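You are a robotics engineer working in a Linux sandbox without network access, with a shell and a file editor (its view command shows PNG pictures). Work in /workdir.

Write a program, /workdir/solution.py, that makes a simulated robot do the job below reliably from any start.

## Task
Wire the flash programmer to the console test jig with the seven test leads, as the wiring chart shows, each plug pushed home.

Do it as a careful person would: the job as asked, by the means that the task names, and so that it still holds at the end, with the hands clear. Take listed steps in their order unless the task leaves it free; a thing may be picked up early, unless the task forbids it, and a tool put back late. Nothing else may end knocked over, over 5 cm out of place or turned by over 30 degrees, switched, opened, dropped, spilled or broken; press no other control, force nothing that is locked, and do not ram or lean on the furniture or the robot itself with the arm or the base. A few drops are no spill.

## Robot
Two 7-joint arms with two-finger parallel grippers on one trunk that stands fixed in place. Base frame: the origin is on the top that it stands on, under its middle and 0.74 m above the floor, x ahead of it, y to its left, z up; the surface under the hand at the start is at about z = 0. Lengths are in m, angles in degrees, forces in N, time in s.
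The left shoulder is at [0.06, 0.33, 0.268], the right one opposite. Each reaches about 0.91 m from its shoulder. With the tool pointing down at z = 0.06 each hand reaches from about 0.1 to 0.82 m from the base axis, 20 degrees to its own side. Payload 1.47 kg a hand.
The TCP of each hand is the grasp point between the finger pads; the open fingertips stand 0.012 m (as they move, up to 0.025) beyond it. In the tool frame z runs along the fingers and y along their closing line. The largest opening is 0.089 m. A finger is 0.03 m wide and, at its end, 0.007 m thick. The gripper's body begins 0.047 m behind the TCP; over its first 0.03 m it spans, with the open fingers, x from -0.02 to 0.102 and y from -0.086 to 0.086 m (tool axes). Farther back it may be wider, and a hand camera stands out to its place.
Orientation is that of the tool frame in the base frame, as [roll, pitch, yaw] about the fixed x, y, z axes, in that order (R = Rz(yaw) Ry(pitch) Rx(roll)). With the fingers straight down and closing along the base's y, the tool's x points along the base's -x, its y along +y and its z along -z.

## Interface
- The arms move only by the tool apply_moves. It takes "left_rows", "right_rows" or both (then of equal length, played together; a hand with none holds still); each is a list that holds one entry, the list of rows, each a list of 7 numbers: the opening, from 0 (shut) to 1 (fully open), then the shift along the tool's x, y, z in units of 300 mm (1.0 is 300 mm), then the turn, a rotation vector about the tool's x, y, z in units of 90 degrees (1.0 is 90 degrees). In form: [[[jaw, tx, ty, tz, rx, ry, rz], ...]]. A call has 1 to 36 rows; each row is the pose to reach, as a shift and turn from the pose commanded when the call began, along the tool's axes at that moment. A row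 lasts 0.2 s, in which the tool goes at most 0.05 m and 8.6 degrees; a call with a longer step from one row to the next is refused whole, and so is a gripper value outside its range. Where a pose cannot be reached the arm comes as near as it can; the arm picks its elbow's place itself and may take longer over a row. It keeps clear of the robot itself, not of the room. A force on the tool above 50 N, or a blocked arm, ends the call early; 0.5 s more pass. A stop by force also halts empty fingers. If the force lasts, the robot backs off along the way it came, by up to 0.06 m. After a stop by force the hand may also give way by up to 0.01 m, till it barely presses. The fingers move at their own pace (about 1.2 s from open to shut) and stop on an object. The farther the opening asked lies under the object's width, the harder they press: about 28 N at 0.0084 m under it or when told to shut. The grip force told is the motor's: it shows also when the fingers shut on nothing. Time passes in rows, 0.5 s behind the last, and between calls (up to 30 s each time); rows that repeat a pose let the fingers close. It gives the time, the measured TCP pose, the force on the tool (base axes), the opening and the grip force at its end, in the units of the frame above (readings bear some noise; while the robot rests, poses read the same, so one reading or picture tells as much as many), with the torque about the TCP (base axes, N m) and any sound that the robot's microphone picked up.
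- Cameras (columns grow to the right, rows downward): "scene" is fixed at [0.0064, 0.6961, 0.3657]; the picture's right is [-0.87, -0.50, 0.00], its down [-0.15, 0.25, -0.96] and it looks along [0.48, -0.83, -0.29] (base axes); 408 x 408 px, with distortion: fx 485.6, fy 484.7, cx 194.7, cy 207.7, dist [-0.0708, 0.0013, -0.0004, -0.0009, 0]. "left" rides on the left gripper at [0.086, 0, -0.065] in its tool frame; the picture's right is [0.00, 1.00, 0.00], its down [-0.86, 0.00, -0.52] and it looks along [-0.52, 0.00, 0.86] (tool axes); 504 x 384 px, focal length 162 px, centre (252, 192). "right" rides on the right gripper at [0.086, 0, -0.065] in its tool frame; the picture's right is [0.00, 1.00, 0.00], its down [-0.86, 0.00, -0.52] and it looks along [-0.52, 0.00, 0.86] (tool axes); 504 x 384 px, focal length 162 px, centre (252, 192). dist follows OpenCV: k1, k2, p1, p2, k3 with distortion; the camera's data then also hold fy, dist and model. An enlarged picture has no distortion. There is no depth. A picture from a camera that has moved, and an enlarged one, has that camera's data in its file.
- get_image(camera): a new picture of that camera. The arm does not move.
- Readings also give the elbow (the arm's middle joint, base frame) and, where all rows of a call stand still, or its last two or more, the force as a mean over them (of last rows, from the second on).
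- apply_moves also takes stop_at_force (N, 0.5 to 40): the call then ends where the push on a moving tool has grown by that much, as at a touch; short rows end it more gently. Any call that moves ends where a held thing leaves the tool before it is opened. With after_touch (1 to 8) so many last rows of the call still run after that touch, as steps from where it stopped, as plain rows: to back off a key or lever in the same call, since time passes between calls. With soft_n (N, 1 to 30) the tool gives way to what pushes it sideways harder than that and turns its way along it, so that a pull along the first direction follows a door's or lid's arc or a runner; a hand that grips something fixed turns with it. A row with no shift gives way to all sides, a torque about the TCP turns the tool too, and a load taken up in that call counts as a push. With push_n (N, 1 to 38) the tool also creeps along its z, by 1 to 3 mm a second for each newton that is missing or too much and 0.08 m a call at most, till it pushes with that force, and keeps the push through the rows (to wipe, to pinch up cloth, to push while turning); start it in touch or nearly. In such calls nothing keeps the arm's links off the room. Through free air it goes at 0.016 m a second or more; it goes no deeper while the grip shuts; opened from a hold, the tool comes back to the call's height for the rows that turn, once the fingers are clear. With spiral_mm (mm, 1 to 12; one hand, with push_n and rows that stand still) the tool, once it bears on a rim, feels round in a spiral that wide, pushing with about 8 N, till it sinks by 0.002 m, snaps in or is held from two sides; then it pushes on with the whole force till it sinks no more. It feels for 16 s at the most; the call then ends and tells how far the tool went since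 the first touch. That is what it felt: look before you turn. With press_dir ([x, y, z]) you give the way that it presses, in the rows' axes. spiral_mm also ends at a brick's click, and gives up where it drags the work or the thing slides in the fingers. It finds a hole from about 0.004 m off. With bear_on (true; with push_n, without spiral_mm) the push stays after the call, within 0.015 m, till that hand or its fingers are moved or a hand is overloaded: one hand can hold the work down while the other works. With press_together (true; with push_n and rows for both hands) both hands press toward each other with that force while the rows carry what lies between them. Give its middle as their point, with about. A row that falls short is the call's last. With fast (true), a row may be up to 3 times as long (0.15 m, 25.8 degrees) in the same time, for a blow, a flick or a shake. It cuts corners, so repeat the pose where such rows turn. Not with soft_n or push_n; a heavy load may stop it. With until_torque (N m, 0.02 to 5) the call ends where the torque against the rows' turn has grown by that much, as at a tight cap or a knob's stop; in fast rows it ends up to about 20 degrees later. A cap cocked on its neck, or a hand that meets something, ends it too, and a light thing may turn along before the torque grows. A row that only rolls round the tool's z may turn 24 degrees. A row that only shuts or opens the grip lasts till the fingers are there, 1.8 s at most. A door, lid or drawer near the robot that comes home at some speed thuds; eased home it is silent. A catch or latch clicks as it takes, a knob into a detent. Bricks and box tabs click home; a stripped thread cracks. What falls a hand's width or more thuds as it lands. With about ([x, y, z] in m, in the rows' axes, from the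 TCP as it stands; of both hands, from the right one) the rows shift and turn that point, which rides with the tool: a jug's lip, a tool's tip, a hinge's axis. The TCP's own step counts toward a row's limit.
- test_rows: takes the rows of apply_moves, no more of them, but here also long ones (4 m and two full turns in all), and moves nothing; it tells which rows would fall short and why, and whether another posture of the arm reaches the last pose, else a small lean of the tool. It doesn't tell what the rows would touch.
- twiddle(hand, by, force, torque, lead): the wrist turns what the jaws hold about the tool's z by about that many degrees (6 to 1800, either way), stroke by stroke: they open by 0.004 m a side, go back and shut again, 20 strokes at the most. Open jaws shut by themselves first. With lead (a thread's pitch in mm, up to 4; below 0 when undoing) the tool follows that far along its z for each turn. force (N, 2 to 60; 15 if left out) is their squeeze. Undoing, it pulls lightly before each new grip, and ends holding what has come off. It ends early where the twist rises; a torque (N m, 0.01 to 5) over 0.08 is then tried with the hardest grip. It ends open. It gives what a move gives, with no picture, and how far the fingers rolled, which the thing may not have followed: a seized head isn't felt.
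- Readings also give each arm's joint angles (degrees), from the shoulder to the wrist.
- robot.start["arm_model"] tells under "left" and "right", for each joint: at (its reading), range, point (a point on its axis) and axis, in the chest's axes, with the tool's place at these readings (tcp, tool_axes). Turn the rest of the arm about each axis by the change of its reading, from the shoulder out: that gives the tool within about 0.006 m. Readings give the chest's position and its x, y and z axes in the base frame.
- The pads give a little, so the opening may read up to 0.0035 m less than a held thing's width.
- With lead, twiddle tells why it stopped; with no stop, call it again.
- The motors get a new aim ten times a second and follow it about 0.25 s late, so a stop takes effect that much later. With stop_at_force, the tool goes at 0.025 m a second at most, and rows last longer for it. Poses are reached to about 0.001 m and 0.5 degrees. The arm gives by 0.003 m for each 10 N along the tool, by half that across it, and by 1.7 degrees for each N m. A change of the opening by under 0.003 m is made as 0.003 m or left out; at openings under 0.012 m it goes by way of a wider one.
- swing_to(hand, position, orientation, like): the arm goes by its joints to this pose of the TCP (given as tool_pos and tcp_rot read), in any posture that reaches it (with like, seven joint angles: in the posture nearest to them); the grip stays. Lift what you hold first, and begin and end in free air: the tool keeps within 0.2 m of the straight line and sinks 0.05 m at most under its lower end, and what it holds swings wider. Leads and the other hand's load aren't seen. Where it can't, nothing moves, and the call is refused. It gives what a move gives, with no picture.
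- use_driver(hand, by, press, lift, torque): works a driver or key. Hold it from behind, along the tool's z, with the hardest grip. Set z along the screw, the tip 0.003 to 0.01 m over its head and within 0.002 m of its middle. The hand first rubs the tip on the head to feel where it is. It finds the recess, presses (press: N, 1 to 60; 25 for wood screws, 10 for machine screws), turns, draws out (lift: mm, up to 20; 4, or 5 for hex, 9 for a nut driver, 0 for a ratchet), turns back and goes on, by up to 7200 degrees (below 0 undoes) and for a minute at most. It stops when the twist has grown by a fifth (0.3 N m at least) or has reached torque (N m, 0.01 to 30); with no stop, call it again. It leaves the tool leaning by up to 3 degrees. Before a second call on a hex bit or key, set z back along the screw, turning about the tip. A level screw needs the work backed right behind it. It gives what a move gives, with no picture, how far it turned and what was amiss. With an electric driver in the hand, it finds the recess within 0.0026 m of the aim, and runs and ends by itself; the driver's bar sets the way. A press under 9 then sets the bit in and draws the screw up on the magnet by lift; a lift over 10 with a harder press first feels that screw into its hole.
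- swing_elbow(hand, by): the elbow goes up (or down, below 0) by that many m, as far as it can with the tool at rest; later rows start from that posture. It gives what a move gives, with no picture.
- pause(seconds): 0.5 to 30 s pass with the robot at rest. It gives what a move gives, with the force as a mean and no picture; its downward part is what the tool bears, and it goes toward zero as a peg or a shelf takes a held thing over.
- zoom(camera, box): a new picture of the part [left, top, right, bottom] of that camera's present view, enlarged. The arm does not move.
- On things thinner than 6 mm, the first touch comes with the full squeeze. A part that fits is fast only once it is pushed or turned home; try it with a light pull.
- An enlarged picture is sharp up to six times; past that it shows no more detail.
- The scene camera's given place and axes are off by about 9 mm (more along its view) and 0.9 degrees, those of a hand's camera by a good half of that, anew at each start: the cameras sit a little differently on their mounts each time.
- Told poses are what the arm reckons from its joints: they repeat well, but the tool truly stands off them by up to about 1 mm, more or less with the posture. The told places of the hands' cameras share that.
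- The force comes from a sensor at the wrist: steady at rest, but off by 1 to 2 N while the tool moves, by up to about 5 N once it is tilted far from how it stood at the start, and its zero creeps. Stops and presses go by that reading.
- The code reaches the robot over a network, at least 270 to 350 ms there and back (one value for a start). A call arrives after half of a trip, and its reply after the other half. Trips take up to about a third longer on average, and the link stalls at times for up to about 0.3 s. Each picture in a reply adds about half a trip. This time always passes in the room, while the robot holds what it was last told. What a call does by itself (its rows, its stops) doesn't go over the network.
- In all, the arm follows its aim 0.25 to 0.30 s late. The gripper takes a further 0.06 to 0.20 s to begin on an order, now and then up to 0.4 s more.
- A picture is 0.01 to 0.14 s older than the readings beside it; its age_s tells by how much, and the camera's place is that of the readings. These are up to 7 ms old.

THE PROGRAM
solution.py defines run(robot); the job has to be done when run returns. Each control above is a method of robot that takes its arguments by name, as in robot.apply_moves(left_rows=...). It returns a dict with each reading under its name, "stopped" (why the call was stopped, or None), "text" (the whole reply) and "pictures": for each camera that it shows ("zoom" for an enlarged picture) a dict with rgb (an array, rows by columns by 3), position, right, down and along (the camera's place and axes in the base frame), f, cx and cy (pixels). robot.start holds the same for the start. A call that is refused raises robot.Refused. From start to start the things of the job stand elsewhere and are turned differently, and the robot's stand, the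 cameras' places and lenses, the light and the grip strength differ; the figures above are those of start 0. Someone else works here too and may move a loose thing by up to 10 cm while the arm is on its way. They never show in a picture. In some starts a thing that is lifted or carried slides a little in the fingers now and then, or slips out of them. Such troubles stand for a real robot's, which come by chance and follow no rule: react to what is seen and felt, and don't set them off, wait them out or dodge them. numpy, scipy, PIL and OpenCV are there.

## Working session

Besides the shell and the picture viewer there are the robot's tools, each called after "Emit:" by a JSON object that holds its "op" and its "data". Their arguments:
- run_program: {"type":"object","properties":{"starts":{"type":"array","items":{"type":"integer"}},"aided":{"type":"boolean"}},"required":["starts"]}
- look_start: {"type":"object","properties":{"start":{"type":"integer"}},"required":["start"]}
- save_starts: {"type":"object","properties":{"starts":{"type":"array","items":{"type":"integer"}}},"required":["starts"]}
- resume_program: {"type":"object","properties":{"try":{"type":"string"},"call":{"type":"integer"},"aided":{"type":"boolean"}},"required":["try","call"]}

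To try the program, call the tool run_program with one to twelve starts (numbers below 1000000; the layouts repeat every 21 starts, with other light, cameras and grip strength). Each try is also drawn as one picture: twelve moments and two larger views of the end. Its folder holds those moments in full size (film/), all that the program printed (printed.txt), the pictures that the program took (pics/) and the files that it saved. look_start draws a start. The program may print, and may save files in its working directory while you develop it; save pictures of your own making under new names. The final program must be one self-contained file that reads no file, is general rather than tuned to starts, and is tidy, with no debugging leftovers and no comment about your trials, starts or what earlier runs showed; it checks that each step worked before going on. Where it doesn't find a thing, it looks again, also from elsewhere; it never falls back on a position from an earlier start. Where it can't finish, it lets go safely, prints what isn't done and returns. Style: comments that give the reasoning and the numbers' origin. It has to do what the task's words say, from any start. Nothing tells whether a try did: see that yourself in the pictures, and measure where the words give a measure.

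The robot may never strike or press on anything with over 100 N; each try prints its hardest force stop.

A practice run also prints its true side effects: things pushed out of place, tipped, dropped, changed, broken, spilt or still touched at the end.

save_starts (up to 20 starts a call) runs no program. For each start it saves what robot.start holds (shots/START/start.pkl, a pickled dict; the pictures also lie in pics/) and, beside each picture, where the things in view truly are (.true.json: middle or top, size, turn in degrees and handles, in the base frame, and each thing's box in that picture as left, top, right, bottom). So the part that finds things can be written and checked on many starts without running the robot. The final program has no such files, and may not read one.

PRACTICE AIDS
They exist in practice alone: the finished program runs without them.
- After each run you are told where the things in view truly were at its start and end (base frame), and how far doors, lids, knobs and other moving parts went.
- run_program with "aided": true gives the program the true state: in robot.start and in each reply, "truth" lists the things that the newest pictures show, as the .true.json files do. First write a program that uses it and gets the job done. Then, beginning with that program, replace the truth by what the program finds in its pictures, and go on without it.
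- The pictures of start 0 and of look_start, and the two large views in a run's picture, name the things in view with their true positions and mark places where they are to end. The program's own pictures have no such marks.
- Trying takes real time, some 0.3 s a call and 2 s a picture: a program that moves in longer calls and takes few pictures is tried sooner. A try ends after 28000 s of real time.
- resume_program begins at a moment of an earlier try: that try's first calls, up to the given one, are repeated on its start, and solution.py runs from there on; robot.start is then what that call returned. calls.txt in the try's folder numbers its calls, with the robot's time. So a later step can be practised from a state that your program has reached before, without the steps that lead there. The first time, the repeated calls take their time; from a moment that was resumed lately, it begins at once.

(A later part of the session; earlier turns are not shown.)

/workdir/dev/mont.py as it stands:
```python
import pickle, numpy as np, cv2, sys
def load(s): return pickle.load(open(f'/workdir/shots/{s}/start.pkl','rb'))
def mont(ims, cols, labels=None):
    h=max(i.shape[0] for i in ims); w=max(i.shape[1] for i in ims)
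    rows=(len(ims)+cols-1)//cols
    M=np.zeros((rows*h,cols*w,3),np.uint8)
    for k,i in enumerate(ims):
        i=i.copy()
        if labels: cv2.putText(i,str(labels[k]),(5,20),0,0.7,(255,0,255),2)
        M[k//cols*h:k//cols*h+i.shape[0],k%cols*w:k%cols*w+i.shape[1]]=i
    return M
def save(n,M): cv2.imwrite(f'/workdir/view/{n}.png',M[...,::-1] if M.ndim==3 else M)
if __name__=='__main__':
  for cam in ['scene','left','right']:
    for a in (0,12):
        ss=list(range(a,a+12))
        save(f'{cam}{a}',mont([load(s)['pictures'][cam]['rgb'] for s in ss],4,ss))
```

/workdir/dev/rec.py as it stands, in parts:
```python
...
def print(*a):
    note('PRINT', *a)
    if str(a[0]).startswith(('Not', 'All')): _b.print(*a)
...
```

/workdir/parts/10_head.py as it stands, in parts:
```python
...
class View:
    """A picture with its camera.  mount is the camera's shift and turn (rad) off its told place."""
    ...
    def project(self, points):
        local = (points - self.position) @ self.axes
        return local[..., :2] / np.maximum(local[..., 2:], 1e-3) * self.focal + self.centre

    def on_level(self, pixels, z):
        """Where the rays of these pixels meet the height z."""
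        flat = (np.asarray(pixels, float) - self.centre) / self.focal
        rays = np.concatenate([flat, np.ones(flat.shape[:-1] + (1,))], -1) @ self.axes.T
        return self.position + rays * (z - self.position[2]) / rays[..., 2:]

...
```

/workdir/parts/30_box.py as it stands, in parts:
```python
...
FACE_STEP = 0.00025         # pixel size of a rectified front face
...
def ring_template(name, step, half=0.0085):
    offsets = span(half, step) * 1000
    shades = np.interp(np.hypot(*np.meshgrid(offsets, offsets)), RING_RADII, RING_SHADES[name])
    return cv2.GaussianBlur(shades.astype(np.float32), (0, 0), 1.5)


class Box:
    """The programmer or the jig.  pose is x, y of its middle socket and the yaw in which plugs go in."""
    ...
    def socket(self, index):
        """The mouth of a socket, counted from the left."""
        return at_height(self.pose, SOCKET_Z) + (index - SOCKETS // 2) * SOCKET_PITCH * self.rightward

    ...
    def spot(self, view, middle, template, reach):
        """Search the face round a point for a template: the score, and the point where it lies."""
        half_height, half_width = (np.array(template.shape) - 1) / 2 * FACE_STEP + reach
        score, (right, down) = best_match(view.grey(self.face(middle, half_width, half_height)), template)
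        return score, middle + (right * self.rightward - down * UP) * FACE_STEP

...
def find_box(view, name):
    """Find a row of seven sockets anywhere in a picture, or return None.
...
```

```bash
cd /workdir && cat parts/20_arm.py parts/30_box.py
```

```text
# ---------------------------------------------------------------- arms

# The robot does not keep its links off the room, and a wall may stand beside the
# bench: the elbows stay within this distance of the robot's middle plane.
ELBOW_LIMIT = 0.47


class Arm:
    """One arm with its gripper and hand camera."""

    def __init__(self, robot, hand, sounds):
        self.robot, self.hand, self.side, self.sounds = robot, hand, SIDE[hand], sounds
        model = robot.start["arm_model"][hand]
        chest = np.array(robot.start["chest position"])
        self.model_joints = np.array(model["at"])
        self.model_points = np.array(model["point"]) + chest
        self.model_axes = np.array(model["axis"])
        self.model_tool = np.array(model["tcp"]) + chest, np.array(model["tool_axes"]).T
        self.limits = np.array(model["range"]).T
        self.shoulder = at_height(self.model_points[0], 0)
        self.mount = np.zeros(6)
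        self.take_readings(robot.start)
        self.opening = self.width

    def take_readings(self, reply):
        def reading(name):
            return reply[f"{self.hand}_{name}"]
        self.position = np.array(reading("tool_pos"))
        self.axes = Rotation.from_euler("xyz", reading("tcp_rot"), degrees=True).as_matrix()
        self.joints = np.array(reading("joint angles"))
        self.width = reading("grip_width")
        self.force = np.array(reply.get(f"{self.hand}_mean force", reading("wrist_force")))
        self.stopped = reply["stopped"]
        self.heard = str(reply.get("heard", ""))
        if self.heard:
            self.sounds.append(self.heard)
        self.aim = self.position, self.axes

    def look(self, box):
        return View(self.robot.zoom(camera=self.hand, box=list(box))["pictures"]["zoom"], self.mount)

    def forward(self, joints):
        """The tool's pose, and a point and the direction of each joint's axis."""
        turns = Rotation.from_rotvec(self.model_axes * np.radians(joints - self.model_joints)[:, None]).as_matrix()
        turn, shift, points, axes = np.eye(3), np.zeros(3), [], []
        for step, point, axis in zip(turns, self.model_points, self.model_axes):
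            points.append(turn @ point + shift)
            axes.append(turn @ axis)
            shift, turn = shift + turn @ (point - step @ point), turn @ step
        return turn @ self.model_tool[0] + shift, turn @ self.model_tool[1], np.array(points), np.array(axes)

    def inverse(self, joints, position, axes, rounds=4):
        """The least change of the joints that reaches a pose, which is how the robot chooses too."""
        for _ in range(rounds):
            tool, tool_axes, points, directions = self.forward(joints)
            error = np.r_[position - tool, Rotation.from_matrix(axes @ tool_axes.T).as_rotvec()]
            if np.linalg.norm(error) < 0.002:
                break
            jacobian = np.vstack([np.cross(directions, tool - points).T, directions.T])
            for _ in range(2):      # the second time without joints that would pass their limits
                change = np.degrees(jacobian.T @ np.linalg.solve(jacobian @ jacobian.T + 1e-4 * np.eye(6), error))
                jacobian = jacobian * ((joints + change > self.limits[0]) & (joints + change < self.limits[1]))
            joints = joints + change * min(1, 20 / max(np.abs(change).max(), 1e-6))
        return joints

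    def check_elbow(self, poses):
        joints = self.joints
        allowed = max(ELBOW_LIMIT, abs(self.forward(joints)[2][3, 1]) + 0.01)
        for position, axes, _ in poses:
            joints = self.inverse(joints, position, axes)
            if abs(self.forward(joints)[2][3, 1]) > allowed:
                raise Trouble(f"the {self.hand} elbow would swing out too far")

    def move(self, *legs, loaded=False, **options):
        """Go through the legs in one call.

        Rows count from the pose last commanded.  In free air that is the measured pose; a loaded
        arm is bent away from it, so there the last aim is used.
        """
        origin, origin_axes = self.aim if loaded else (self.position, self.axes)
        position, axes, opening, poses = origin, origin_axes, self.opening, []
        for leg in legs:
            shift = np.zeros(3) if leg.position is None else leg.position - position
            turn = np.zeros(3) if leg.axes is None else Rotation.from_matrix(leg.axes @ axes.T).as_rotvec()
            opening = opening if leg.opening is None else leg.opening
            count = int(max(np.linalg.norm(shift) / leg.step, np.degrees(np.linalg.norm(turn)) / 8.2)) + 1
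            for part in [*np.arange(1, count + 1) / count, *[1] * leg.rest]:
                poses.append((position + part * shift, Rotation.from_rotvec(part * turn).as_matrix() @ axes, opening))
            position, axes, _ = poses[-1]
        self.check_elbow(poses)
        for first in range(0, len(poses), 36):
            batch = poses[first:first + 36]
            rows = [np.r_[min(gap / FULL_OPENING, 1), (place - origin) @ origin_axes / 0.3,
                          Rotation.from_matrix(origin_axes.T @ turned).as_rotvec(degrees=True) / 90].tolist()
                    for place, turned, gap in batch]
            self.take_readings(self.robot.apply_moves(**{f"{self.hand}_rows": [rows]}, **options))
            origin, origin_axes, self.opening = batch[-1]
            if self.stopped:
                return
            self.aim = origin, origin_axes

    def travel(self, *legs, **options):
        """A move through free air, which has to arrive."""
        self.move(*legs, **options)
        if self.stopped:
            raise Trouble(self.stopped)
        if np.linalg.norm(self.position - self.aim[0]) > 0.008:
            raise Trouble(f"the {self.hand} hand fell short of its aim")

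    def elbow_up(self, position, axes):
        """The joints that reach a pose with the elbow straight over the line from shoulder to hand."""
        swing = -self.side * bearing(position - self.shoulder)
        return self.inverse(np.array([swing, -10, 0, 130, 0, 60, -150.0]), position, axes, rounds=30)

    def swing(self, position, axes):
        """Go to a pose by the joints, into the posture with the elbow up."""
        angles = Rotation.from_matrix(axes).as_euler("xyz", degrees=True)
        self.take_readings(self.robot.swing_to(hand=self.hand, position=position.tolist(), orientation=angles.tolist(),
                                               like=self.elbow_up(position, axes).tolist()))


@dataclass
class Leg:
    """A straight part of a move.  What is None stays as it is; rest counts rows of standing still."""
    position: np.ndarray = None
    axes: np.ndarray = None
    opening: float = None
    step: float = 0.045
    rest: int = 0


# ---------------------------------------------------------------- boxes

# Brightness of a socket against the distance from its middle (mm): a bright ring on the
# dark programmer, a black one on the cream jig, each round a dark hole.
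RING_RADII = [0, 2.0, 2.2, 3.6, 3.8, 6.9, 7.1]
RING_SHADES = {"programmer": [0, 0, 0.5, 0.5, 1, 1, 0.15], "jig": [0.1, 0.1, 0.6, 0.6, 0, 0, 1]}
FACE_STEP = 0.00025         # pixel size of a rectified front face
LABEL_RISE = 0.0148         # a socket's name stands this far over it


def ring_template(name, step, half=0.0085):
    offsets = span(half, step) * 1000
    shades = np.interp(np.hypot(*np.meshgrid(offsets, offsets)), RING_RADII, RING_SHADES[name])
    return cv2.GaussianBlur(shades.astype(np.float32), (0, 0), 1.5)


class Box:
    """The programmer or the jig.  pose is x, y of its middle socket and the yaw in which plugs go in."""

    def __init__(self, name, pose):
        self.name, self.pose = name, np.array(pose, float)
        self.labels = []

    @property
    def inward(self):
        return heading(self.pose[2])

    @property
    def rightward(self):
        return heading(self.pose[2] - 90)

    def socket(self, index):
        """The mouth of a socket, counted from the left."""
        return at_height(self.pose, SOCKET_Z) + (index - SOCKETS // 2) * SOCKET_PITCH * self.rightward

    def face(self, middle, half_width, half_height):
        return lattice(middle, self.rightward, -UP, span(half_width, FACE_STEP), span(half_height, FACE_STEP))

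    def spot(self, view, middle, template, reach):
        """Search the face round a point for a template: the score, and the point where it lies."""
        half_height, half_width = (np.array(template.shape) - 1) / 2 * FACE_STEP + reach
        score, (right, down) = best_match(view.grey(self.face(middle, half_width, half_height)), template)
        return score, middle + (right * self.rightward - down * UP) * FACE_STEP

    def sight_rings(self, view, reach=0.011):
        """(index, height over the socket, pixel) for each empty socket in plain view."""
        template = ring_template(self.name, FACE_STEP)
        found = [(index, *self.spot(view, self.socket(index), template, reach)) for index in range(SOCKETS)]
        return [(index, 0.0, view.project(point)) for index, score, point in found if score > 0.84]

    def misses(self, view, sightings):
        """How far, in pixels, the sightings lie from where this pose puts them."""
        points = np.array([self.socket(index) + rise * UP for index, rise, _ in sightings])
        return view.project(points) - np.array([pixel for _, _, pixel in sightings])


def find_box(view, name):
    """Find a row of seven sockets anywhere in a picture, or return None.

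    The picture is laid on upright planes at several distances, where rings come out round; as
    their height is known, each ring found gives a place on the bench.
    """
    step, rings = 0.0006, []
    template = ring_template(name, step)
    for x in np.arange(0.10, 0.38, 0.015) + view.position[0]:
        plane = lattice(np.array([x, view.position[1], SOCKET_Z]), heading(-90), -UP, span(0.33, step), span(0.02, step))
        scores = cv2.matchTemplate(view.grey(plane), template, cv2.TM_CCOEFF_NORMED)
        for row, column in np.argwhere((scores > 0.55) & (scores == ndimage.maximum_filter(scores, 15))):
            point = plane[row + len(template) // 2, column + len(template) // 2]
            rings.append((scores[row, column], view.on_level(view.project(point), SOCKET_Z)))
    kept = []
    for score, point in sorted(rings, key=lambda ring: -ring[0]):
        if all(np.linalg.norm(point - other) > 0.006 for _, other in kept):
            kept.append((score, point))
    scores, points = np.array([score for score, _ in kept]), np.array([point for _, point in kept])
    best_score, best = 0.7, None
    for left in points:
        for right in points:
            yaw = wrap(bearing(right - left) + 90)
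            # Before the camera is corrected the row's length is true to about a tenth.
            if abs(yaw) < 35 and abs(np.linalg.norm(right - left) / (SOCKETS - 1) / SOCKET_PITCH - 1) < 0.1:
                near = np.linalg.norm(np.linspace(left, right, SOCKETS)[:, None] - points, axis=2) < 0.003
                row = (near * scores).max(1)
                if row.min() > 0 and row.mean() > best_score:
                    best_score, best = row.mean(), Box(name, [*(left + right)[:2] / 2, yaw])
    return best


def fit_mount(box, mount, shots):
    """Fit the box's pose and the camera's mount to the rings of several (picture, sightings).

    Returns both and the scatter in pixels.  A weak pull towards the told mount, which is good to
    some 5 mm and 0.01 rad, settles what few pictures leave open.
    """
    def misses(values):
        trial = Box(box.name, values[:3])
        parts = [trial.misses(View(picture, values[3:]), sightings).ravel() for picture, sightings in shots]
        return np.concatenate(parts + [values[3:6] / 0.008, values[6:] / 0.012])

    fit = least_squares(misses, np.r_[box.pose, mount], loss="soft_l1", x_scale=[1e-3, 1e-3, 0.3] + [2e-3] * 6)
    return fit.x[:3], fit.x[3:], np.sqrt(np.mean(fit.fun[:-6] ** 2))
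```

```bash
cd /workdir && cat dev/t1.py dev/rec.py dev/h.py; ls runs 2>/dev/null | head -40; ls
```

```text
def run(robot):
    sounds=[]; arms={h:Arm(robot,h,sounds) for h in HANDS}
    park={h:(np.array([0.373,SIDE[h]*0.21,0.30]),tool_down(0,-10)) for h in HANDS}
    for h in HANDS: arms[h].swing(*park[h])
    boxes={}
    for h,name in (('right','jig'),('left','programmer')):
        a=arms[h]
        a.travel(Leg(np.array([0.36,a.side*0.135,0.16]),tool_down(0,20),0.0,rest=1))
        box=find_box(a.look([84,50,420,306]),name); note(name,box and box.pose)
        if box is None:
            a.swing(*park[h]); continue
        boxes[h]=box; shots=[]
        for yaw,pitch,back,z in [(0,22,0.03,0.105),(0,0,0.0,0.10),(45,10,0.0,0.11),(-12,12,0.04,0.14)]:
            y=box.pose[2]*0+a.side*yaw
            a.travel(Leg(at_height(box.socket(3)-back*heading(y),z),tool_down(y,pitch),rest=1))
            v=a.look([126,96,378,288]); s=box.sight_rings(v); shots.append((v.picture,s))
            box.pose,a.mount,sc=fit_mount(box,a.mount,shots); note('CAL',h,len(s),box.pose,a.mount,sc)
        if h=='left':
            a.travel(Leg(np.array([box.pose[0]+0.05,box.pose[1]-0.10,0.28]),tool_down(0,28),rest=1))
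            a.look([126,70,378,262])
        a.swing(*park[h])
    for h in HANDS: arms[h].look([94,0,410,240])


# ---- development recorder (not part of the final program)
import time as _time, builtins as _b
_log = open('log.txt', 'w')
np.set_printoptions(precision=4, suppress=True, linewidth=200)
def note(*a):
    _log.write(' '.join(('%.4f' % x if isinstance(x, (float, np.floating)) else str(x)) for x in a) + '\n'); _log.flush()
def print(*a):
    note('PRINT', *a)
    if str(a[0]).startswith(('Not', 'All')): _b.print(*a)
class _Rec:
    def __init__(s, r): s._r = r; s.start = r.start; s.Refused = r.Refused; s.n = 0; s.pics = 0; s.t0 = _time.time(); s.cpu = _time.process_time()
    def __getattr__(s, name):
        f = getattr(s._r, name)
        def g(**kw):
            c = _time.process_time() - s.cpu
            try: r = f(**kw)
            except s._r.Refused as e:
                note('  REFUSED', name, str(e)[:300]); raise
            s.n += 1; s.cpu = _time.process_time()
            if name in ('zoom', 'get_image'):
                note(f'  #{s.n} pic {s.pics} {kw["camera"]} {kw.get("box")} cpu {c:.1f}'); s.pics += 1
            elif 'time' in r:
                h = kw.get('hand') or ('left' if 'left_rows' in kw else 'right')
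                ex = [l for l in r['text'].split('\n') if not l.startswith(('left_', 'right_', 'chest', 'time', 'left joints', 'right joints', 'stops so'))]
                note(f'  #{s.n} {name[:5]} {h[0]} t={r["time"]} real={_time.time()-s.t0:.0f} cpu {c:.1f}', r[h+'_tool_pos'], r[h+'_tcp_rot'], 'F', r.get(h+'_mean force', r[h+'_wrist_force']), 'w', r[h+'_grip_width'], 'el', r[h+'_elbow'][1], 'j7', r[h+'_joint angles'][6], [e[:110] for e in ex] or '')
            return r
        return g
_run = run
def run(robot):
    try: _run(_Rec(robot))
    except BaseException:
        import traceback; note(traceback.format_exc()); raise
import sys,glob,json,pickle,os,re,time
sys.path.insert(0,'/workdir/dev')
from mont import mont,save
import numpy as np, cv2
np.set_printoptions(precision=4,suppress=True,linewidth=200)
def note(*a):
    if os.environ.get('NOTE'): print(*a)
for _f in sorted(glob.glob('/workdir/parts/*.py')): exec(compile(open(_f).read(),_f,'exec'))
def L(run,n): return pickle.load(open(f'/workdir/runs/{run}/{n}.pkl','rb'))
def picfiles(run): return sorted([f for f in glob.glob(f'/workdir/runs/{run}/pics/*.png') if not os.path.basename(f).startswith('000_')],key=lambda f:int(os.path.basename(f).split('_')[0]))
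def P(run,k):
    f=picfiles(run)[k]; d=json.load(open(f[:-4]+'.json')); d['rgb']=np.ascontiguousarray(cv2.imread(f)[...,::-1]); return d
def arr(s): return np.array([float(x) for x in s.replace(',',' ').split()])
def cal(run):
    out={}
    for l in open(f'/workdir/runs/{run}/log.txt'):
        if l.startswith('CAL'):
            a=re.findall(r'\[([^\]]*)\]',l); out[l.split()[1]]=(arr(a[0]),arr(a[1]))
    return out
003_start0
004_start0
005_start0
006_start0
007_start0
007_start21
007_start42
008_start0
009_start1
009_start10
009_start12
009_start14
009_start16
009_start19
009_start20
009_start3
009_start6
009_start7
009_start8
009_start9
dev
parts
pics
runs
shots
solution.py
start0
view
```

```bash
cd /workdir && cat dev/mont.py; ls runs/009_start1 runs/009_start1/pics runs/009_start3/pics; cat runs/009_start1/log.txt; cat runs/009_start3/log.txt
```

```text
import pickle, numpy as np, cv2, sys
def load(s): return pickle.load(open(f'/workdir/shots/{s}/start.pkl','rb'))
def mont(ims, cols, labels=None):
    h=max(i.shape[0] for i in ims); w=max(i.shape[1] for i in ims)
    rows=(len(ims)+cols-1)//cols
    M=np.zeros((rows*h,cols*w,3),np.uint8)
    for k,i in enumerate(ims):
        i=i.copy()
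        if labels: cv2.putText(i,str(labels[k]),(5,20),0,0.7,(255,0,255),2)
        M[k//cols*h:k//cols*h+i.shape[0],k%cols*w:k%cols*w+i.shape[1]]=i
    return M
def save(n,M): cv2.imwrite(f'/workdir/view/{n}.png',M[...,::-1] if M.ndim==3 else M)
if __name__=='__main__':
  for cam in ['scene','left','right']:
    for a in (0,12):
        ss=list(range(a,a+12))
        save(f'{cam}{a}',mont([load(s)['pictures'][cam]['rgb'] for s in ss],4,ss))
runs/009_start1:
calls.txt
film
film.png
log.txt
pics
printed.txt
solution.py

runs/009_start1/pics:
000_left.json
000_left.png
000_right.json
000_right.png
000_scene.json
000_scene.png
005_zoom.json
005_zoom.png
007_zoom.json
007_zoom.png

runs/009_start3/pics:
000_left.json
000_left.png
000_right.json
000_right.png
000_scene.json
000_scene.png
005_zoom.json
005_zoom.png
007_zoom.json
007_zoom.png
009_zoom.json
009_zoom.png
012_zoom.json
012_zoom.png
015_zoom.json
015_zoom.png
018_zoom.json
018_zoom.png
021_zoom.json
021_zoom.png
023_zoom.json
023_zoom.png
026_zoom.json
026_zoom.png
028_zoom.json
028_zoom.png
031_zoom.json
031_zoom.png
033_zoom.json
033_zoom.png
034_zoom.json
034_zoom.png
  #1 swing l t=1.9 real=2 cpu 0.0 [0.3729, 0.2098, 0.2995] [-179.9, -10.1, -179.9] F [0.0, -0.1, 0.0] w 0.0888 el 0.3518 j7 -160.9000 
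  #2 swing r t=3.5 real=4 cpu 0.0 [0.3727, -0.21, 0.3004] [180.0, -9.9, 179.8] F [0.7, -0.4, 0.0] w 0.0888 el -0.3521 j7 -160.7000 
  #3 apply r t=6.1 real=7 cpu 0.0 [0.3595, -0.135, 0.1598] [-180.0, 19.9, -179.9] F [-0.3, 0.0, 0.2] w 0.0000 el -0.3520 j7 -134.9000 
  #4 pic 0 right [84, 50, 420, 306] cpu 0.0
jig [ 0.4522 -0.1135 -0.7076]
  #5 apply r t=8.5 real=13 cpu 0.3 [0.422, -0.1132, 0.1042] [-179.9, 22.0, 179.9] F [-0.6, -0.3, 0.6] w 0.0000 el -0.3051 j7 -117.1000 
  #6 pic 1 right [126, 96, 378, 288] cpu 0.0
Traceback (most recent call last):
  File "solution.py", line 413, in run
    try: _run(_Rec(robot))
         ~~~~^^^^^^^^^^^^^
  File "solution.py", line 376, in run
    box.pose,a.mount,sc=fit_mount(box,a.mount,shots); note('CAL',h,len(s),box.pose,a.mount,sc)
                        ~~~~~~~~~^^^^^^^^^^^^^^^^^^^
  File "solution.py", line 356, in fit_mount
    fit = least_squares(misses, np.r_[box.pose, mount], loss="soft_l1", x_scale=[1e-3, 1e-3, 0.3] + [2e-3] * 6)
  File "solution.py", line 353, in misses
    parts = [trial.misses(View(picture, values[3:]), sightings).ravel() for picture, sightings in shots]
             ~~~~~~~~~~~~^^^^^^^^^^^^^^^^^^^^^^^^^^^^^^^^^^^^^^
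  File "solution.py", line 310, in misses
    return view.project(points) - np.array([pixel for _, _, pixel in sightings])
           ~~~~~~~~~~~~^^^^^^^^
  File "solution.py", line 95, in project
    local = (points - self.position) @ self.axes
             ~~~~~~~^~~~~~~~~~~~~~~
ValueError: operands could not be broadcast together with shapes (0,) (3,) 

  #1 swing l t=1.7 real=3 cpu 0.0 [0.3725, 0.2102, 0.2999] [179.9, -10.0, 180.0] F [0.0, 0.1, -0.5] w 0.0888 el 0.3509 j7 -161.0000 
  #2 swing r t=4.0 real=6 cpu 0.0 [0.3726, -0.2096, 0.2997] [179.8, -10.0, -179.8] F [0.4, 0.0, -0.1] w 0.0888 el -0.3520 j7 -161.1000 
  #3 apply r t=6.1 real=9 cpu 0.0 [0.3606, -0.1358, 0.1605] [-179.8, 20.0, 179.7] F [0.0, -0.1, 0.0] w 0.0000 el -0.3510 j7 -134.4000 
  #4 pic 0 right [84, 50, 420, 306] cpu 0.0
jig [ 0.3798 -0.1456 -5.7671]
  #5 apply r t=8.5 real=14 cpu 0.3 [0.3496, -0.1455, 0.1049] [179.9, 21.8, -180.0] F [-0.2, 0.0, -0.2] w 0.0000 el -0.3290 j7 -126.5000 
  #6 pic 1 right [126, 96, 378, 288] cpu 0.0
CAL right 7 [ 0.3825 -0.146  -5.6384] [ 0.      0.0026 -0.0019 -0.0009 -0.0006 -0.0008] 0.0254
  #7 apply r t=10.9 real=19 cpu 0.1 [0.3828, -0.1462, 0.0998] [-179.9, 0.0, -179.9] F [0.2, -0.1, 0.1] w 0.0000 el -0.3171 j7 -151.1000 
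  #8 pic 2 right [126, 96, 378, 288] cpu 0.0
CAL right 7 [ 0.3796 -0.1466 -5.7897] [-0.      0.0009 -0.0043 -0.001  -0.0035 -0.0001] 0.1455
  #9 apply r t=13.9 real=25 cpu 0.1 [0.3802, -0.1466, 0.1099] [179.9, 10.1, 134.9] F [0.0, 0.0, -0.3] w 0.0000 el -0.3159 j7 -91.6000 
  #10 pic 3 right [126, 96, 378, 288] cpu 0.0
CAL right 7 [ 0.3789 -0.1502 -5.8358] [-0.0034 -0.     -0.0048 -0.003  -0.0048  0.0003] 0.1618
  #11 apply r t=17.1 real=31 cpu 0.1 [0.3394, -0.1585, 0.14] [-180.0, 12.1, -167.8] F [0.3, -0.1, -0.1] w 0.0000 el -0.3790 j7 -154.0000 
  #12 pic 4 right [126, 96, 378, 288] cpu 0.0
CAL right 7 [ 0.3789 -0.1502 -5.9623] [-0.003   0.0003 -0.0048 -0.0013 -0.0069  0.0017] 0.1572
  #13 swing r t=19.9 real=36 cpu 0.1 [0.3729, -0.2104, 0.2997] [179.7, -10.0, -179.8] F [0.1, -0.1, 0.2] w 0.0000 el -0.3519 j7 -161.3000 
  #14 apply l t=21.8 real=39 cpu 0.0 [0.3605, 0.1344, 0.1608] [-179.8, 19.9, -179.8] F [-0.3, -0.2, 0.4] w 0.0000 el 0.3512 j7 -135.3000 
  #15 pic 5 left [84, 50, 420, 306] cpu 0.0
programmer [0.4098 0.1026 0.3685]
  #16 apply l t=24.2 real=44 cpu 0.3 [0.3795, 0.1029, 0.1049] [-180.0, 21.9, 179.7] F [-0.2, 0.3, 0.3] w 0.0000 el 0.3070 j7 -117.0000 
  #17 pic 6 left [126, 96, 378, 288] cpu 0.0
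CAL left 7 [0.4054 0.1031 0.4293] [-0.     -0.003   0.0022  0.001  -0.0002 -0.0002] 0.0499
  #18 apply l t=26.6 real=49 cpu 0.1 [0.406, 0.1028, 0.0998] [179.8, 0.2, -179.9] F [-0.1, 0.3, 0.0] w 0.0000 el 0.2990 j7 -145.6000 
  #19 pic 7 left [126, 96, 378, 288] cpu 0.0
CAL left 7 [0.4049 0.1026 0.4599] [-0.0001 -0.0032  0.0018  0.0016 -0.0018 -0.0017] 0.2338
  #20 apply l t=29.5 real=54 cpu 0.1 [0.4046, 0.1034, 0.1103] [-179.9, 10.0, -134.7] F [-0.2, 0.0, 0.0] w 0.0000 el 0.3000 j7 -86.4000 
  #21 pic 8 left [126, 96, 378, 288] cpu 0.0
CAL left 7 [0.4043 0.1052 0.4862] [ 0.0023 -0.0029  0.0014  0.0067 -0.0007 -0.0025] 0.2336
  #22 apply l t=32.7 real=62 cpu 0.2 [0.3651, 0.1131, 0.1396] [-179.9, 12.0, 168.0] F [-0.1, -0.2, -0.2] w 0.0000 el 0.3390 j7 -152.2000 
  #23 pic 9 left [126, 96, 378, 288] cpu 0.0
CAL left 7 [0.4043 0.1052 0.3578] [ 0.0026 -0.0027  0.0014  0.0074 -0.0028 -0.0008] 0.2111
  #24 apply l t=35.5 real=68 cpu 0.1 [0.4546, 0.0052, 0.2797] [179.9, 27.9, 179.8] F [-0.1, 0.1, 0.2] w 0.0000 el 0.3070 j7 -121.0000 
  #25 pic 10 left [126, 70, 378, 262] cpu 0.0
  #26 swing l t=38.0 real=73 cpu 0.0 [0.3725, 0.2101, 0.2997] [-179.6, -9.9, 179.8] F [0.0, -0.3, 0.1] w 0.0000 el 0.3520 j7 -161.3000 
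  #27 pic 11 left [94, 0, 410, 240] cpu 0.0
  #28 pic 12 right [94, 0, 410, 240] cpu 0.0
```

```bash
cd /workdir && python -c "
from dev.h import *
save('a',mont([P('009_start1',0)['rgb'],P('009_start1',1)['rgb']]+[P('009_start3',k)['rgb'] for k in (0,1,2,3,5,7,10)],3))
"
```

```text
(no output)
```

View /workdir/view/a.png

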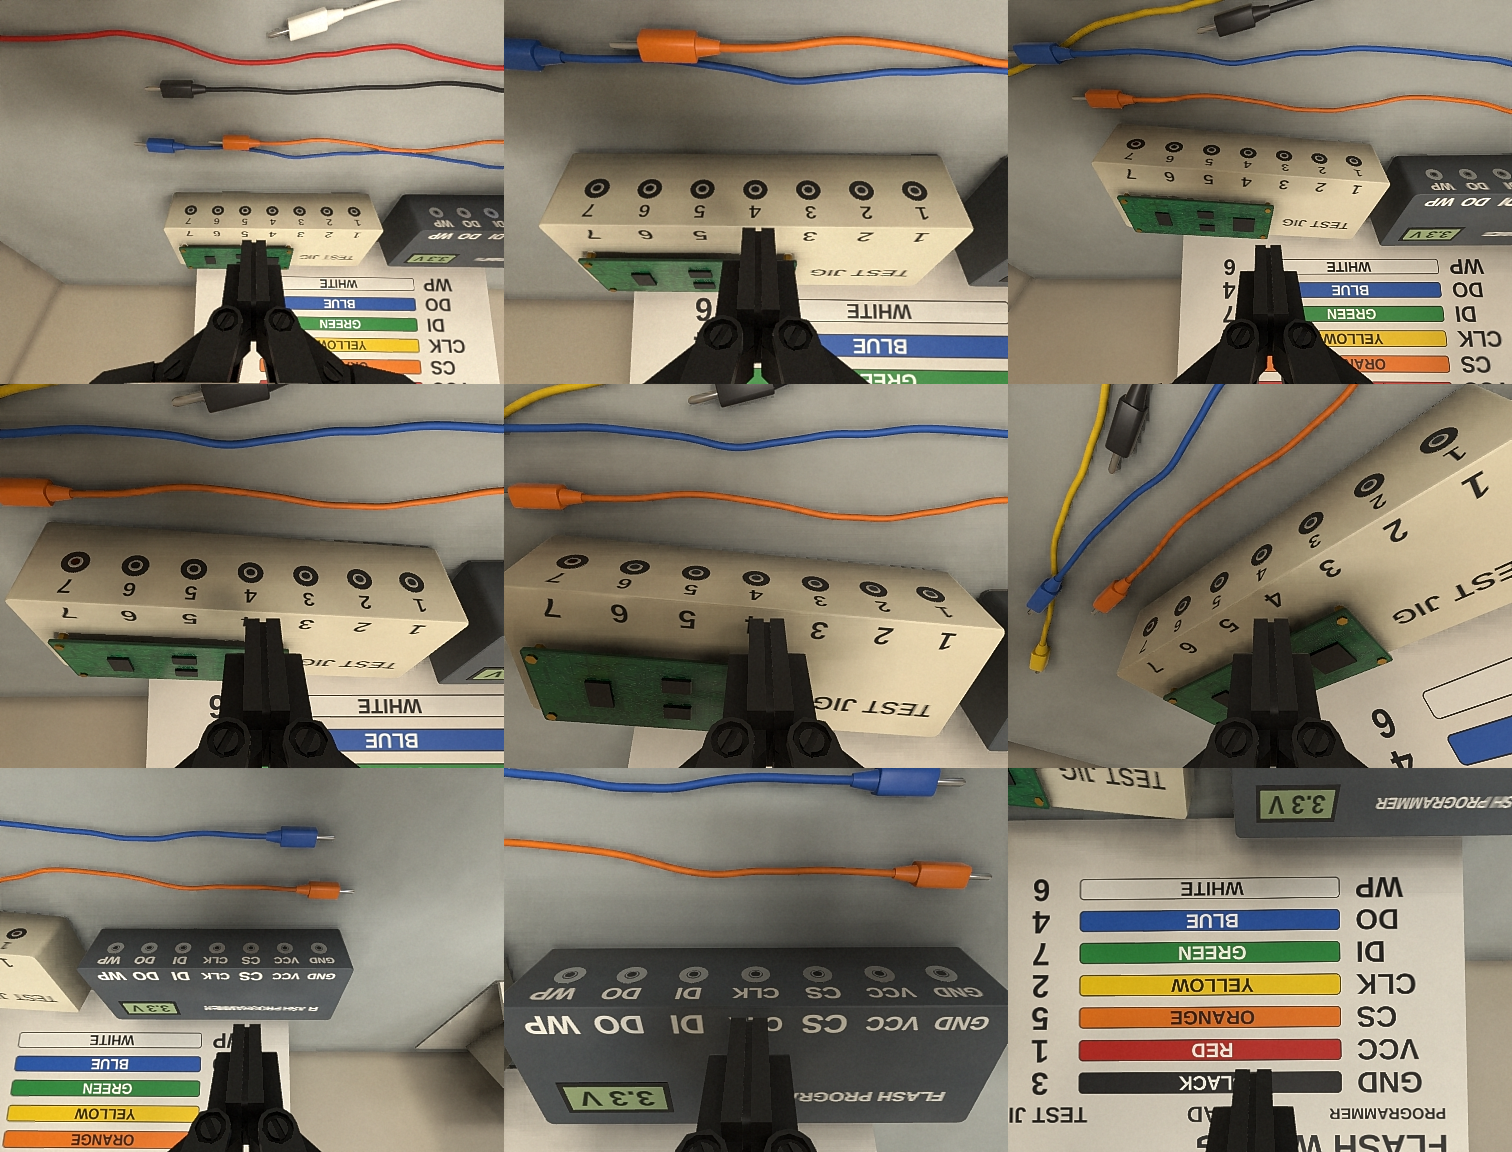

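```bash
cd /workdir && python -c "
from dev.h import *
b=Box('jig',[0.4522,-0.1135,-0.7076]); v=View(P('009_start1',1),np.zeros(6))
t=ring_template('jig',FACE_STEP)
for i in range(7): print(b.spot(v,b.socket(i),t,0.011), b.socket(i))
for r in sorted(glob.glob('runs/009*')):
    r=r[5:]; c=cal(r)
    if not c: continue
    for h,name,ks in (('right','jig',(1,2,3,4)),('left','programmer',(6,7,8,9))):
        b=Box(name,c[h][0]); t=ring_template(name,FACE_STEP)
        print(r,name,[ (lambda s:'%.2f-%.2f'%(min(s),max(s)))([b.spot(View(P(r,k),c[h][1]),b.socket(i),t,0.003)[0] for i in range(7)]) for k in ks])
"
```

```text
(0.8309916853904724, array([ 0.4532, -0.0314,  0.0304])) [ 0.4533 -0.0235  0.03  ]
(0.820487916469574, array([ 0.4529, -0.0589,  0.0303])) [ 0.4529 -0.0535  0.03  ]
(0.8089831471443176, array([ 0.4525, -0.0861,  0.0303])) [ 0.4526 -0.0835  0.03  ]
(0.8044875264167786, array([ 0.4522, -0.1134,  0.0303])) [ 0.4522 -0.1135  0.03  ]
(0.8003141283988953, array([ 0.4519, -0.1403,  0.0302])) [ 0.4518 -0.1435  0.03  ]
(0.7882322072982788, array([ 0.4515, -0.1673,  0.0301])) [ 0.4515 -0.1735  0.03  ]
(0.7827837467193604, array([ 0.4512, -0.1941,  0.03  ])) [ 0.4511 -0.2035  0.03  ]
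009_start10 jig ['0.93-0.95', '0.94-0.95', '0.92-0.95', '0.94-0.95']
009_start10 programmer ['0.82-0.96', '0.93-0.98', '0.29-0.96', '0.89-0.98']
009_start12 jig ['0.94-0.95', '0.94-0.95', '0.92-0.96', '0.93-0.95']
009_start12 programmer ['0.83-0.95', '0.82-0.97', '0.81-0.96', '0.87-0.97']
009_start14 jig ['0.94-0.96', '0.95-0.97', '0.39-0.96', '0.94-0.95']
009_start14 programmer ['0.84-0.96', '0.94-0.98', '0.45-0.96', '0.93-0.97']
009_start16 jig ['0.92-0.94', '0.94-0.95', '0.93-0.95', '0.94-0.95']
009_start16 programmer ['0.92-0.97', '0.95-0.98', '0.93-0.98', '0.90-0.97']
009_start19 jig ['0.93-0.95', '0.95-0.96', '0.92-0.96', '0.94-0.95']
009_start19 programmer ['0.87-0.97', '0.95-0.97', '0.88-0.97', '0.93-0.97']
009_start20 jig ['0.94-0.96', '0.95-0.96', '0.40-0.95', '0.94-0.95']
009_start20 programmer ['0.93-0.97', '0.94-0.97', '0.94-0.96', '0.94-0.98']
009_start3 jig ['0.93-0.94', '0.94-0.95', '0.94-0.95', '0.94-0.95']
009_start3 programmer ['0.88-0.95', '0.92-0.96', '0.92-0.96', '0.92-0.97']
009_start6 jig ['0.94-0.95', '0.95-0.96', '0.93-0.96', '0.94-0.95']
009_start6 programmer ['0.74-0.98', '0.97-0.98', '0.33-0.97', '0.95-0.97']
009_start7 jig ['0.93-0.96', '0.94-0.96', '0.42-0.95', '0.94-0.95']
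009_start7 programmer ['0.87-0.95', '0.94-0.97', '0.92-0.97', '0.94-0.98']
009_start8 jig ['0.94-0.95', '0.95-0.96', '0.94-0.96', '0.94-0.95']
009_start8 programmer ['0.94-0.97', '0.97-0.98', '0.93-0.97', '0.96-0.98']
009_start9 jig ['0.93-0.95', '0.95-0.96', '0.92-0.95', '0.94-0.95']
009_start9 programmer ['0.88-0.97', '0.86-0.98', '0.89-0.97', '0.84-0.97']
```

```bash
cd /workdir && cat dev/tr.py; ls shots/1 shots/1/pics; python - <<'E'
import json,glob
for s in list(range(21)):
    seen={}
    for f in glob.glob(f'shots/{s}/pics/*.true.json'):
        d=json.load(open(f))
        for t in (d if isinstance(d,list) else d.get('things',d.get('truth'))):
            if 'lead' not in t['name']: seen[t['name']]=t
    if s==1:
        for k,t in seen.items(): print({a:b for a,b in t.items()})
    print(s,[(k[:10],t.get('size')) for k,t in seen.items() if 'jig' in k or 'program' in k][:3])
E
```

```text
import json,pickle,numpy as np
names=set()
for s in list(range(24))+[42,43,63]:
    T={}
    for c in ['scene','left','right']:
        for t in json.load(open(f'shots/{s}/pics/000_{c}.true.json'))['things']:
            T[(t['name'],tuple(t.get('centre',t.get('top',[]))))]=t
            names.add(t['name'])
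    d=pickle.load(open(f'shots/{s}/start.pkl','rb'))
    print(s,d['chest position'],d['left_tool_pos'],d['right_tool_pos'],d['left_tcp_rot'],d['pictures']['left']['f'],d['pictures']['right']['f'],d['pictures']['left'].get('dist'),d['arm_model']['left']['point'][0])
    print('   ',' '.join(f"{k[0][:3]}({k[1][0]:.2f},{k[1][1]:.2f},{k[1][2]*1000:.0f},{t['yaw']:.0f},{t.get('tilt')})" for k,t in sorted(T.items()) if 'plug' in k[0]))
print(names)
shots/1:
pics
start.pkl

shots/1/pics:
000_left.json
000_left.png
000_left.true.json
000_right.json
000_right.png
000_right.true.json
000_scene.json
000_scene.png
000_scene.true.json
0 []
{'name': 'black test plug', 'centre': [0.335, -0.198, 0.006], 'size': [0.011, 0.011, 0.048], 'yaw': 73.0, 'tilt': 90, 'foot_top_z': [0.0, 0.011], 'box': [86, 134, 106, 139]}
{'name': 'red test plug', 'centre': [0.3, -0.352, 0.006], 'size': [0.011, 0.011, 0.048], 'yaw': 95.0, 'tilt': 90, 'foot_top_z': [0.0, 0.011], 'box': [16, 119, 37, 125]}
{'name': 'orange test plug', 'centre': [0.384, -0.154, 0.006], 'size': [0.011, 0.011, 0.048], 'yaw': 98.0, 'tilt': 90, 'foot_top_z': [0.0, 0.011], 'box': [112, 153, 131, 158]}
{'name': 'yellow test plug', 'centre': [0.265, -0.254, 0.006], 'size': [0.011, 0.011, 0.048], 'yaw': 90.0, 'tilt': 90, 'foot_top_z': [0.0, 0.011], 'box': [49, 101, 66, 109]}
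{'name': 'green test plug', 'centre': [0.184, -0.182, 0.006], 'size': [0.011, 0.011, 0.048], 'yaw': 97.0, 'tilt': 90, 'foot_top_z': [0.0, 0.011], 'box': [56, 57, 80, 65]}
1 []
2 []
3 []
4 []
5 []
6 []
7 []
8 []
9 []
10 []
11 []
12 []
13 []
14 []
15 []
16 []
17 []
18 []
19 []
20 []
```

```bash
cd /workdir && cat runs/009_start1/pics/007_zoom.json; echo; cat runs/009_start3/pics/007_zoom.json; echo; python -c "
from dev.h import *
for r in ('009_start1','009_start3'):
  for k in (0,1):
    v=View(P(r,k),np.zeros(6)); b=find_box(v,'jig')
    if b is None: print('none'); continue
    t=ring_template('jig',FACE_STEP)
    pts=[v.on_level(v.project(b.spot(v,b.socket(i),t,0.011)[1]),0.03) for i in range(7)]
    print(r,k,b.pose,np.linalg.norm(pts[0]-pts[-1])/6)
import pickle
for s in list(range(24))+[42,43,63]:
    d=pickle.load(open(f'shots/{s}/start.pkl','rb')); print(s,d['chest position'],d['pictures']['left']['f'],d['pictures']['right']['f'])
"
```

```text
{"position": [0.3196, -0.1126, 0.1307], "right": [0.0021, 1.0, -0.0012], "down": [0.5971, -0.0003, 0.8022], "along": [0.8022, -0.0025, -0.5971], "f": 324.1, "cx": 252.0, "cy": 192.0, "age_s": 0.04}
{"position": [0.2453, -0.1455, 0.1326], "right": [-0.0013, 1.0, 0.0016], "down": [0.6028, -0.0006, 0.7979], "along": [0.7979, 0.002, -0.6028], "f": 324.1, "cx": 252.0, "cy": 192.0, "age_s": 0.111}
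009_start1 0 [ 0.4522 -0.1135 -0.7076] 0.028141419089432226
009_start1 1 [ 0.4527 -0.1125 -1.02  ] 0.027181799529441674
009_start3 0 [ 0.3798 -0.1456 -5.7671] 0.0293955004935824
009_start3 1 [ 0.3782 -0.1457 -5.7453] 0.029047880302591676
0 [-0.0001, -0.0001, 0.268] 162.0 162.0
1 [0.0002, 0.0, 0.268] 162.0 162.0
2 [0.0001, -0.0001, 0.268] 162.0 162.0
3 [0.0001, 0.0001, 0.268] 162.0 162.0
4 [-0.0, -0.0, 0.2681] 162.0 162.0
5 [0.0, -0.0001, 0.2678] 162.0 162.0
6 [-0.0003, -0.0001, 0.268] 162.0 162.0
7 [-0.0, 0.0001, 0.2681] 162.0 162.0
8 [0.0, -0.0, 0.268] 162.0 162.0
9 [0.0001, -0.0, 0.2681] 162.0 162.0
10 [-0.0, -0.0001, 0.2682] 162.0 162.0
11 [0.0, 0.0001, 0.2679] 162.0 162.0
12 [-0.0, -0.0, 0.268] 162.0 162.0
13 [-0.0001, 0.0001, 0.268] 162.0 162.0
14 [-0.0, 0.0, 0.268] 162.0 162.0
15 [0.0002, 0.0001, 0.2683] 162.0 162.0
16 [0.0, 0.0002, 0.2682] 162.0 162.0
17 [0.0003, 0.0, 0.2679] 162.0 162.0
18 [-0.0, -0.0001, 0.268] 162.0 162.0
19 [-0.0001, 0.0001, 0.2681] 162.0 162.0
20 [0.0001, 0.0001, 0.2681] 162.0 162.0
21 [-0.0, 0.0, 0.2679] 162.0 162.0
22 [0.0001, 0.0002, 0.2681] 162.0 162.0
23 [0.0, 0.0001, 0.268] 162.0 162.0
42 [-0.0, 0.0, 0.268] 162.0 162.0
43 [0.0, -0.0001, 0.268] 162.0 162.0
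63 [0.0001, -0.0001, 0.2681] 162.0 162.0
```

```bash
cd /workdir && python -c "
from dev.h import *
save('a',mont([P(r,k)['rgb'] for r in ('009_start3','009_start10','009_start14') for k in (12,11)],2))
"
```

```text
(no output)
```

View /workdir/view/a.png

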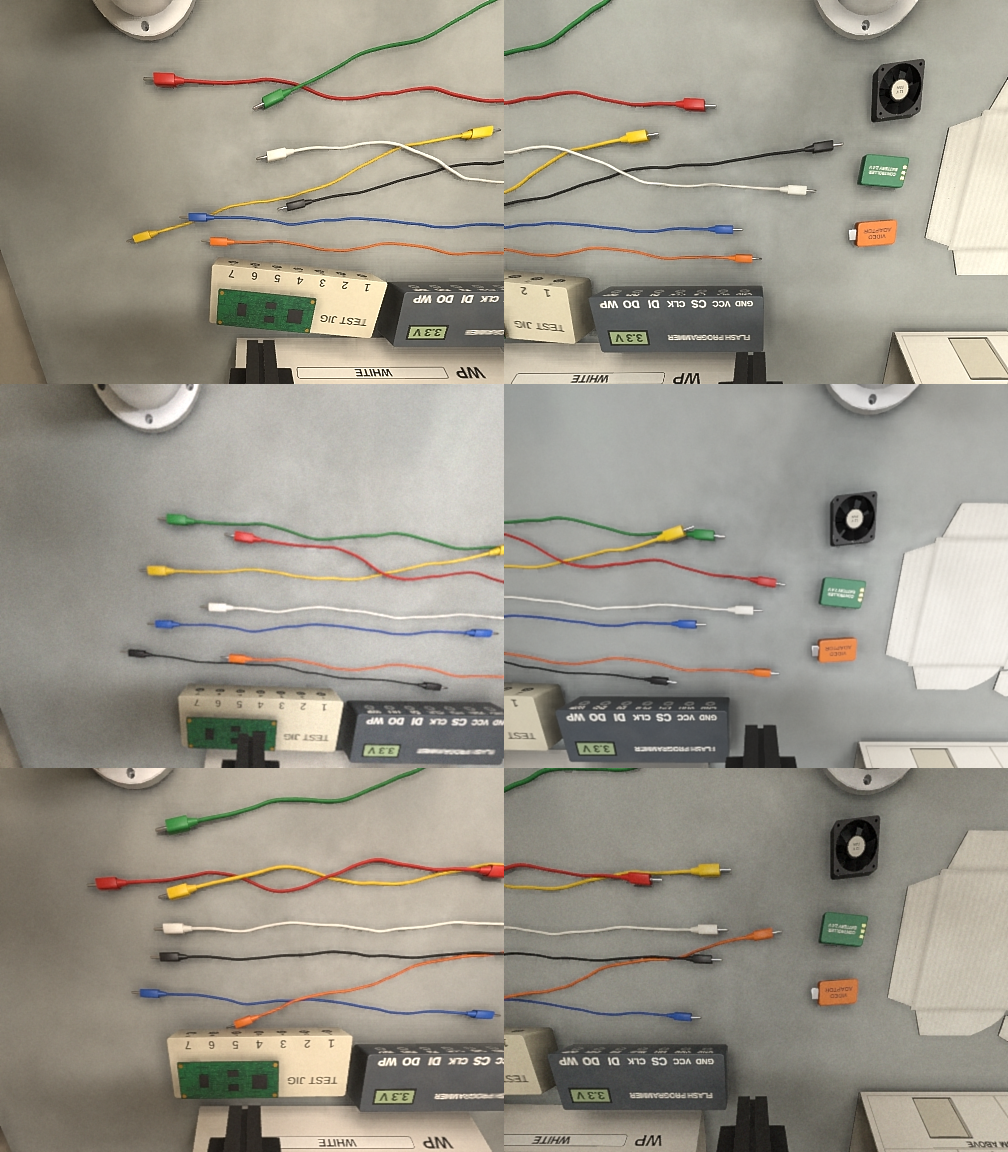

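```bash
cd /workdir && python - <<'E'
import json,numpy as np
for s in list(range(21)):
    T={}
    for ss in (s,s+21,s+42,s+63):
      for c in ['scene','left','right']:
        try: th=json.load(open(f'shots/{ss}/pics/000_{c}.true.json'))['things']
        except: continue
        for t in th:
            if 'plug' in t['name']:
                k=(t['name'][:3],t['centre'][1]>-0.1)
                if k not in T: T[k]=t['centre']
    print(s,len(T),' '.join(f"{k[0]}({c[0]:.2f},{c[1]:.2f}{',z%d'%(c[2]*1000) if c[2]>0.007 else ''})" for k,c in sorted(T.items()) if c[0]<0.14 or c[2]>0.007 or min(np.hypot(c[0]-.06,c[1]-.33),np.hypot(c[0]-.06,c[1]+.33))<0.23))
E
```

```text
0 12 gre(0.20,-0.35) red(0.17,-0.20) yel(0.26,-0.40)
1 10 gre(0.18,-0.18) gre(0.16,0.28) yel(0.27,-0.25)
2 11 gre(0.15,-0.27) gre(0.19,0.19) red(0.24,-0.21) red(0.15,0.23) yel(0.27,-0.35)
3 10 bla(0.23,0.30) gre(0.18,-0.19) red(0.16,-0.32) red(0.18,0.14)
4 10 gre(0.23,-0.35) yel(0.17,-0.25)
5 10 gre(0.15,-0.16) gre(0.24,0.28) red(0.17,-0.31) yel(0.28,-0.38)
6 10 gre(0.16,0.22) red(0.20,-0.22) red(0.20,0.24) yel(0.23,0.34)
7 10 gre(0.22,-0.20) gre(0.17,0.25) red(0.24,-0.22) red(0.24,0.24) yel(0.20,0.34)
8 9 bla(0.22,0.39) gre(0.14,-0.21) gre(0.17,0.25) red(0.18,-0.22) red(0.20,0.24) yel(0.23,0.29)
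9 10 gre(0.21,-0.24) gre(0.17,0.21) red(0.23,0.35) yel(0.26,-0.24)
10 10 gre(0.21,-0.31) red(0.23,-0.23) yel(0.27,-0.34) yel(0.24,0.11,z12)
11 10 gre(0.27,-0.28) yel(0.24,0.30)
12 10 gre(0.21,-0.26) yel(0.26,-0.29)
13 10 gre(0.17,-0.35) gre(0.12,0.09) red(0.13,-0.24) red(0.20,0.21) yel(0.23,-0.31)
14 10 bla(0.29,-0.32) ora(0.26,0.22) red(0.21,-0.38) yel(0.22,-0.30) yel(0.19,0.16)
15 10 bla(0.28,0.33) gre(0.27,-0.31) gre(0.14,0.13) red(0.23,0.34) yel(0.21,-0.20) yel(0.21,0.26)
16 10 gre(0.22,0.32) red(0.28,-0.30) yel(0.26,-0.23)
17 10 gre(0.23,0.34) red(0.26,0.32) yel(0.25,0.25)
18 10 gre(0.27,-0.33) red(0.15,0.25)
19 10 gre(0.19,0.30) red(0.24,0.33)
20 10 bla(0.22,0.26) gre(0.16,-0.26) gre(0.12,0.19) red(0.22,-0.35) yel(0.14,-0.15) yel(0.16,0.31)
```

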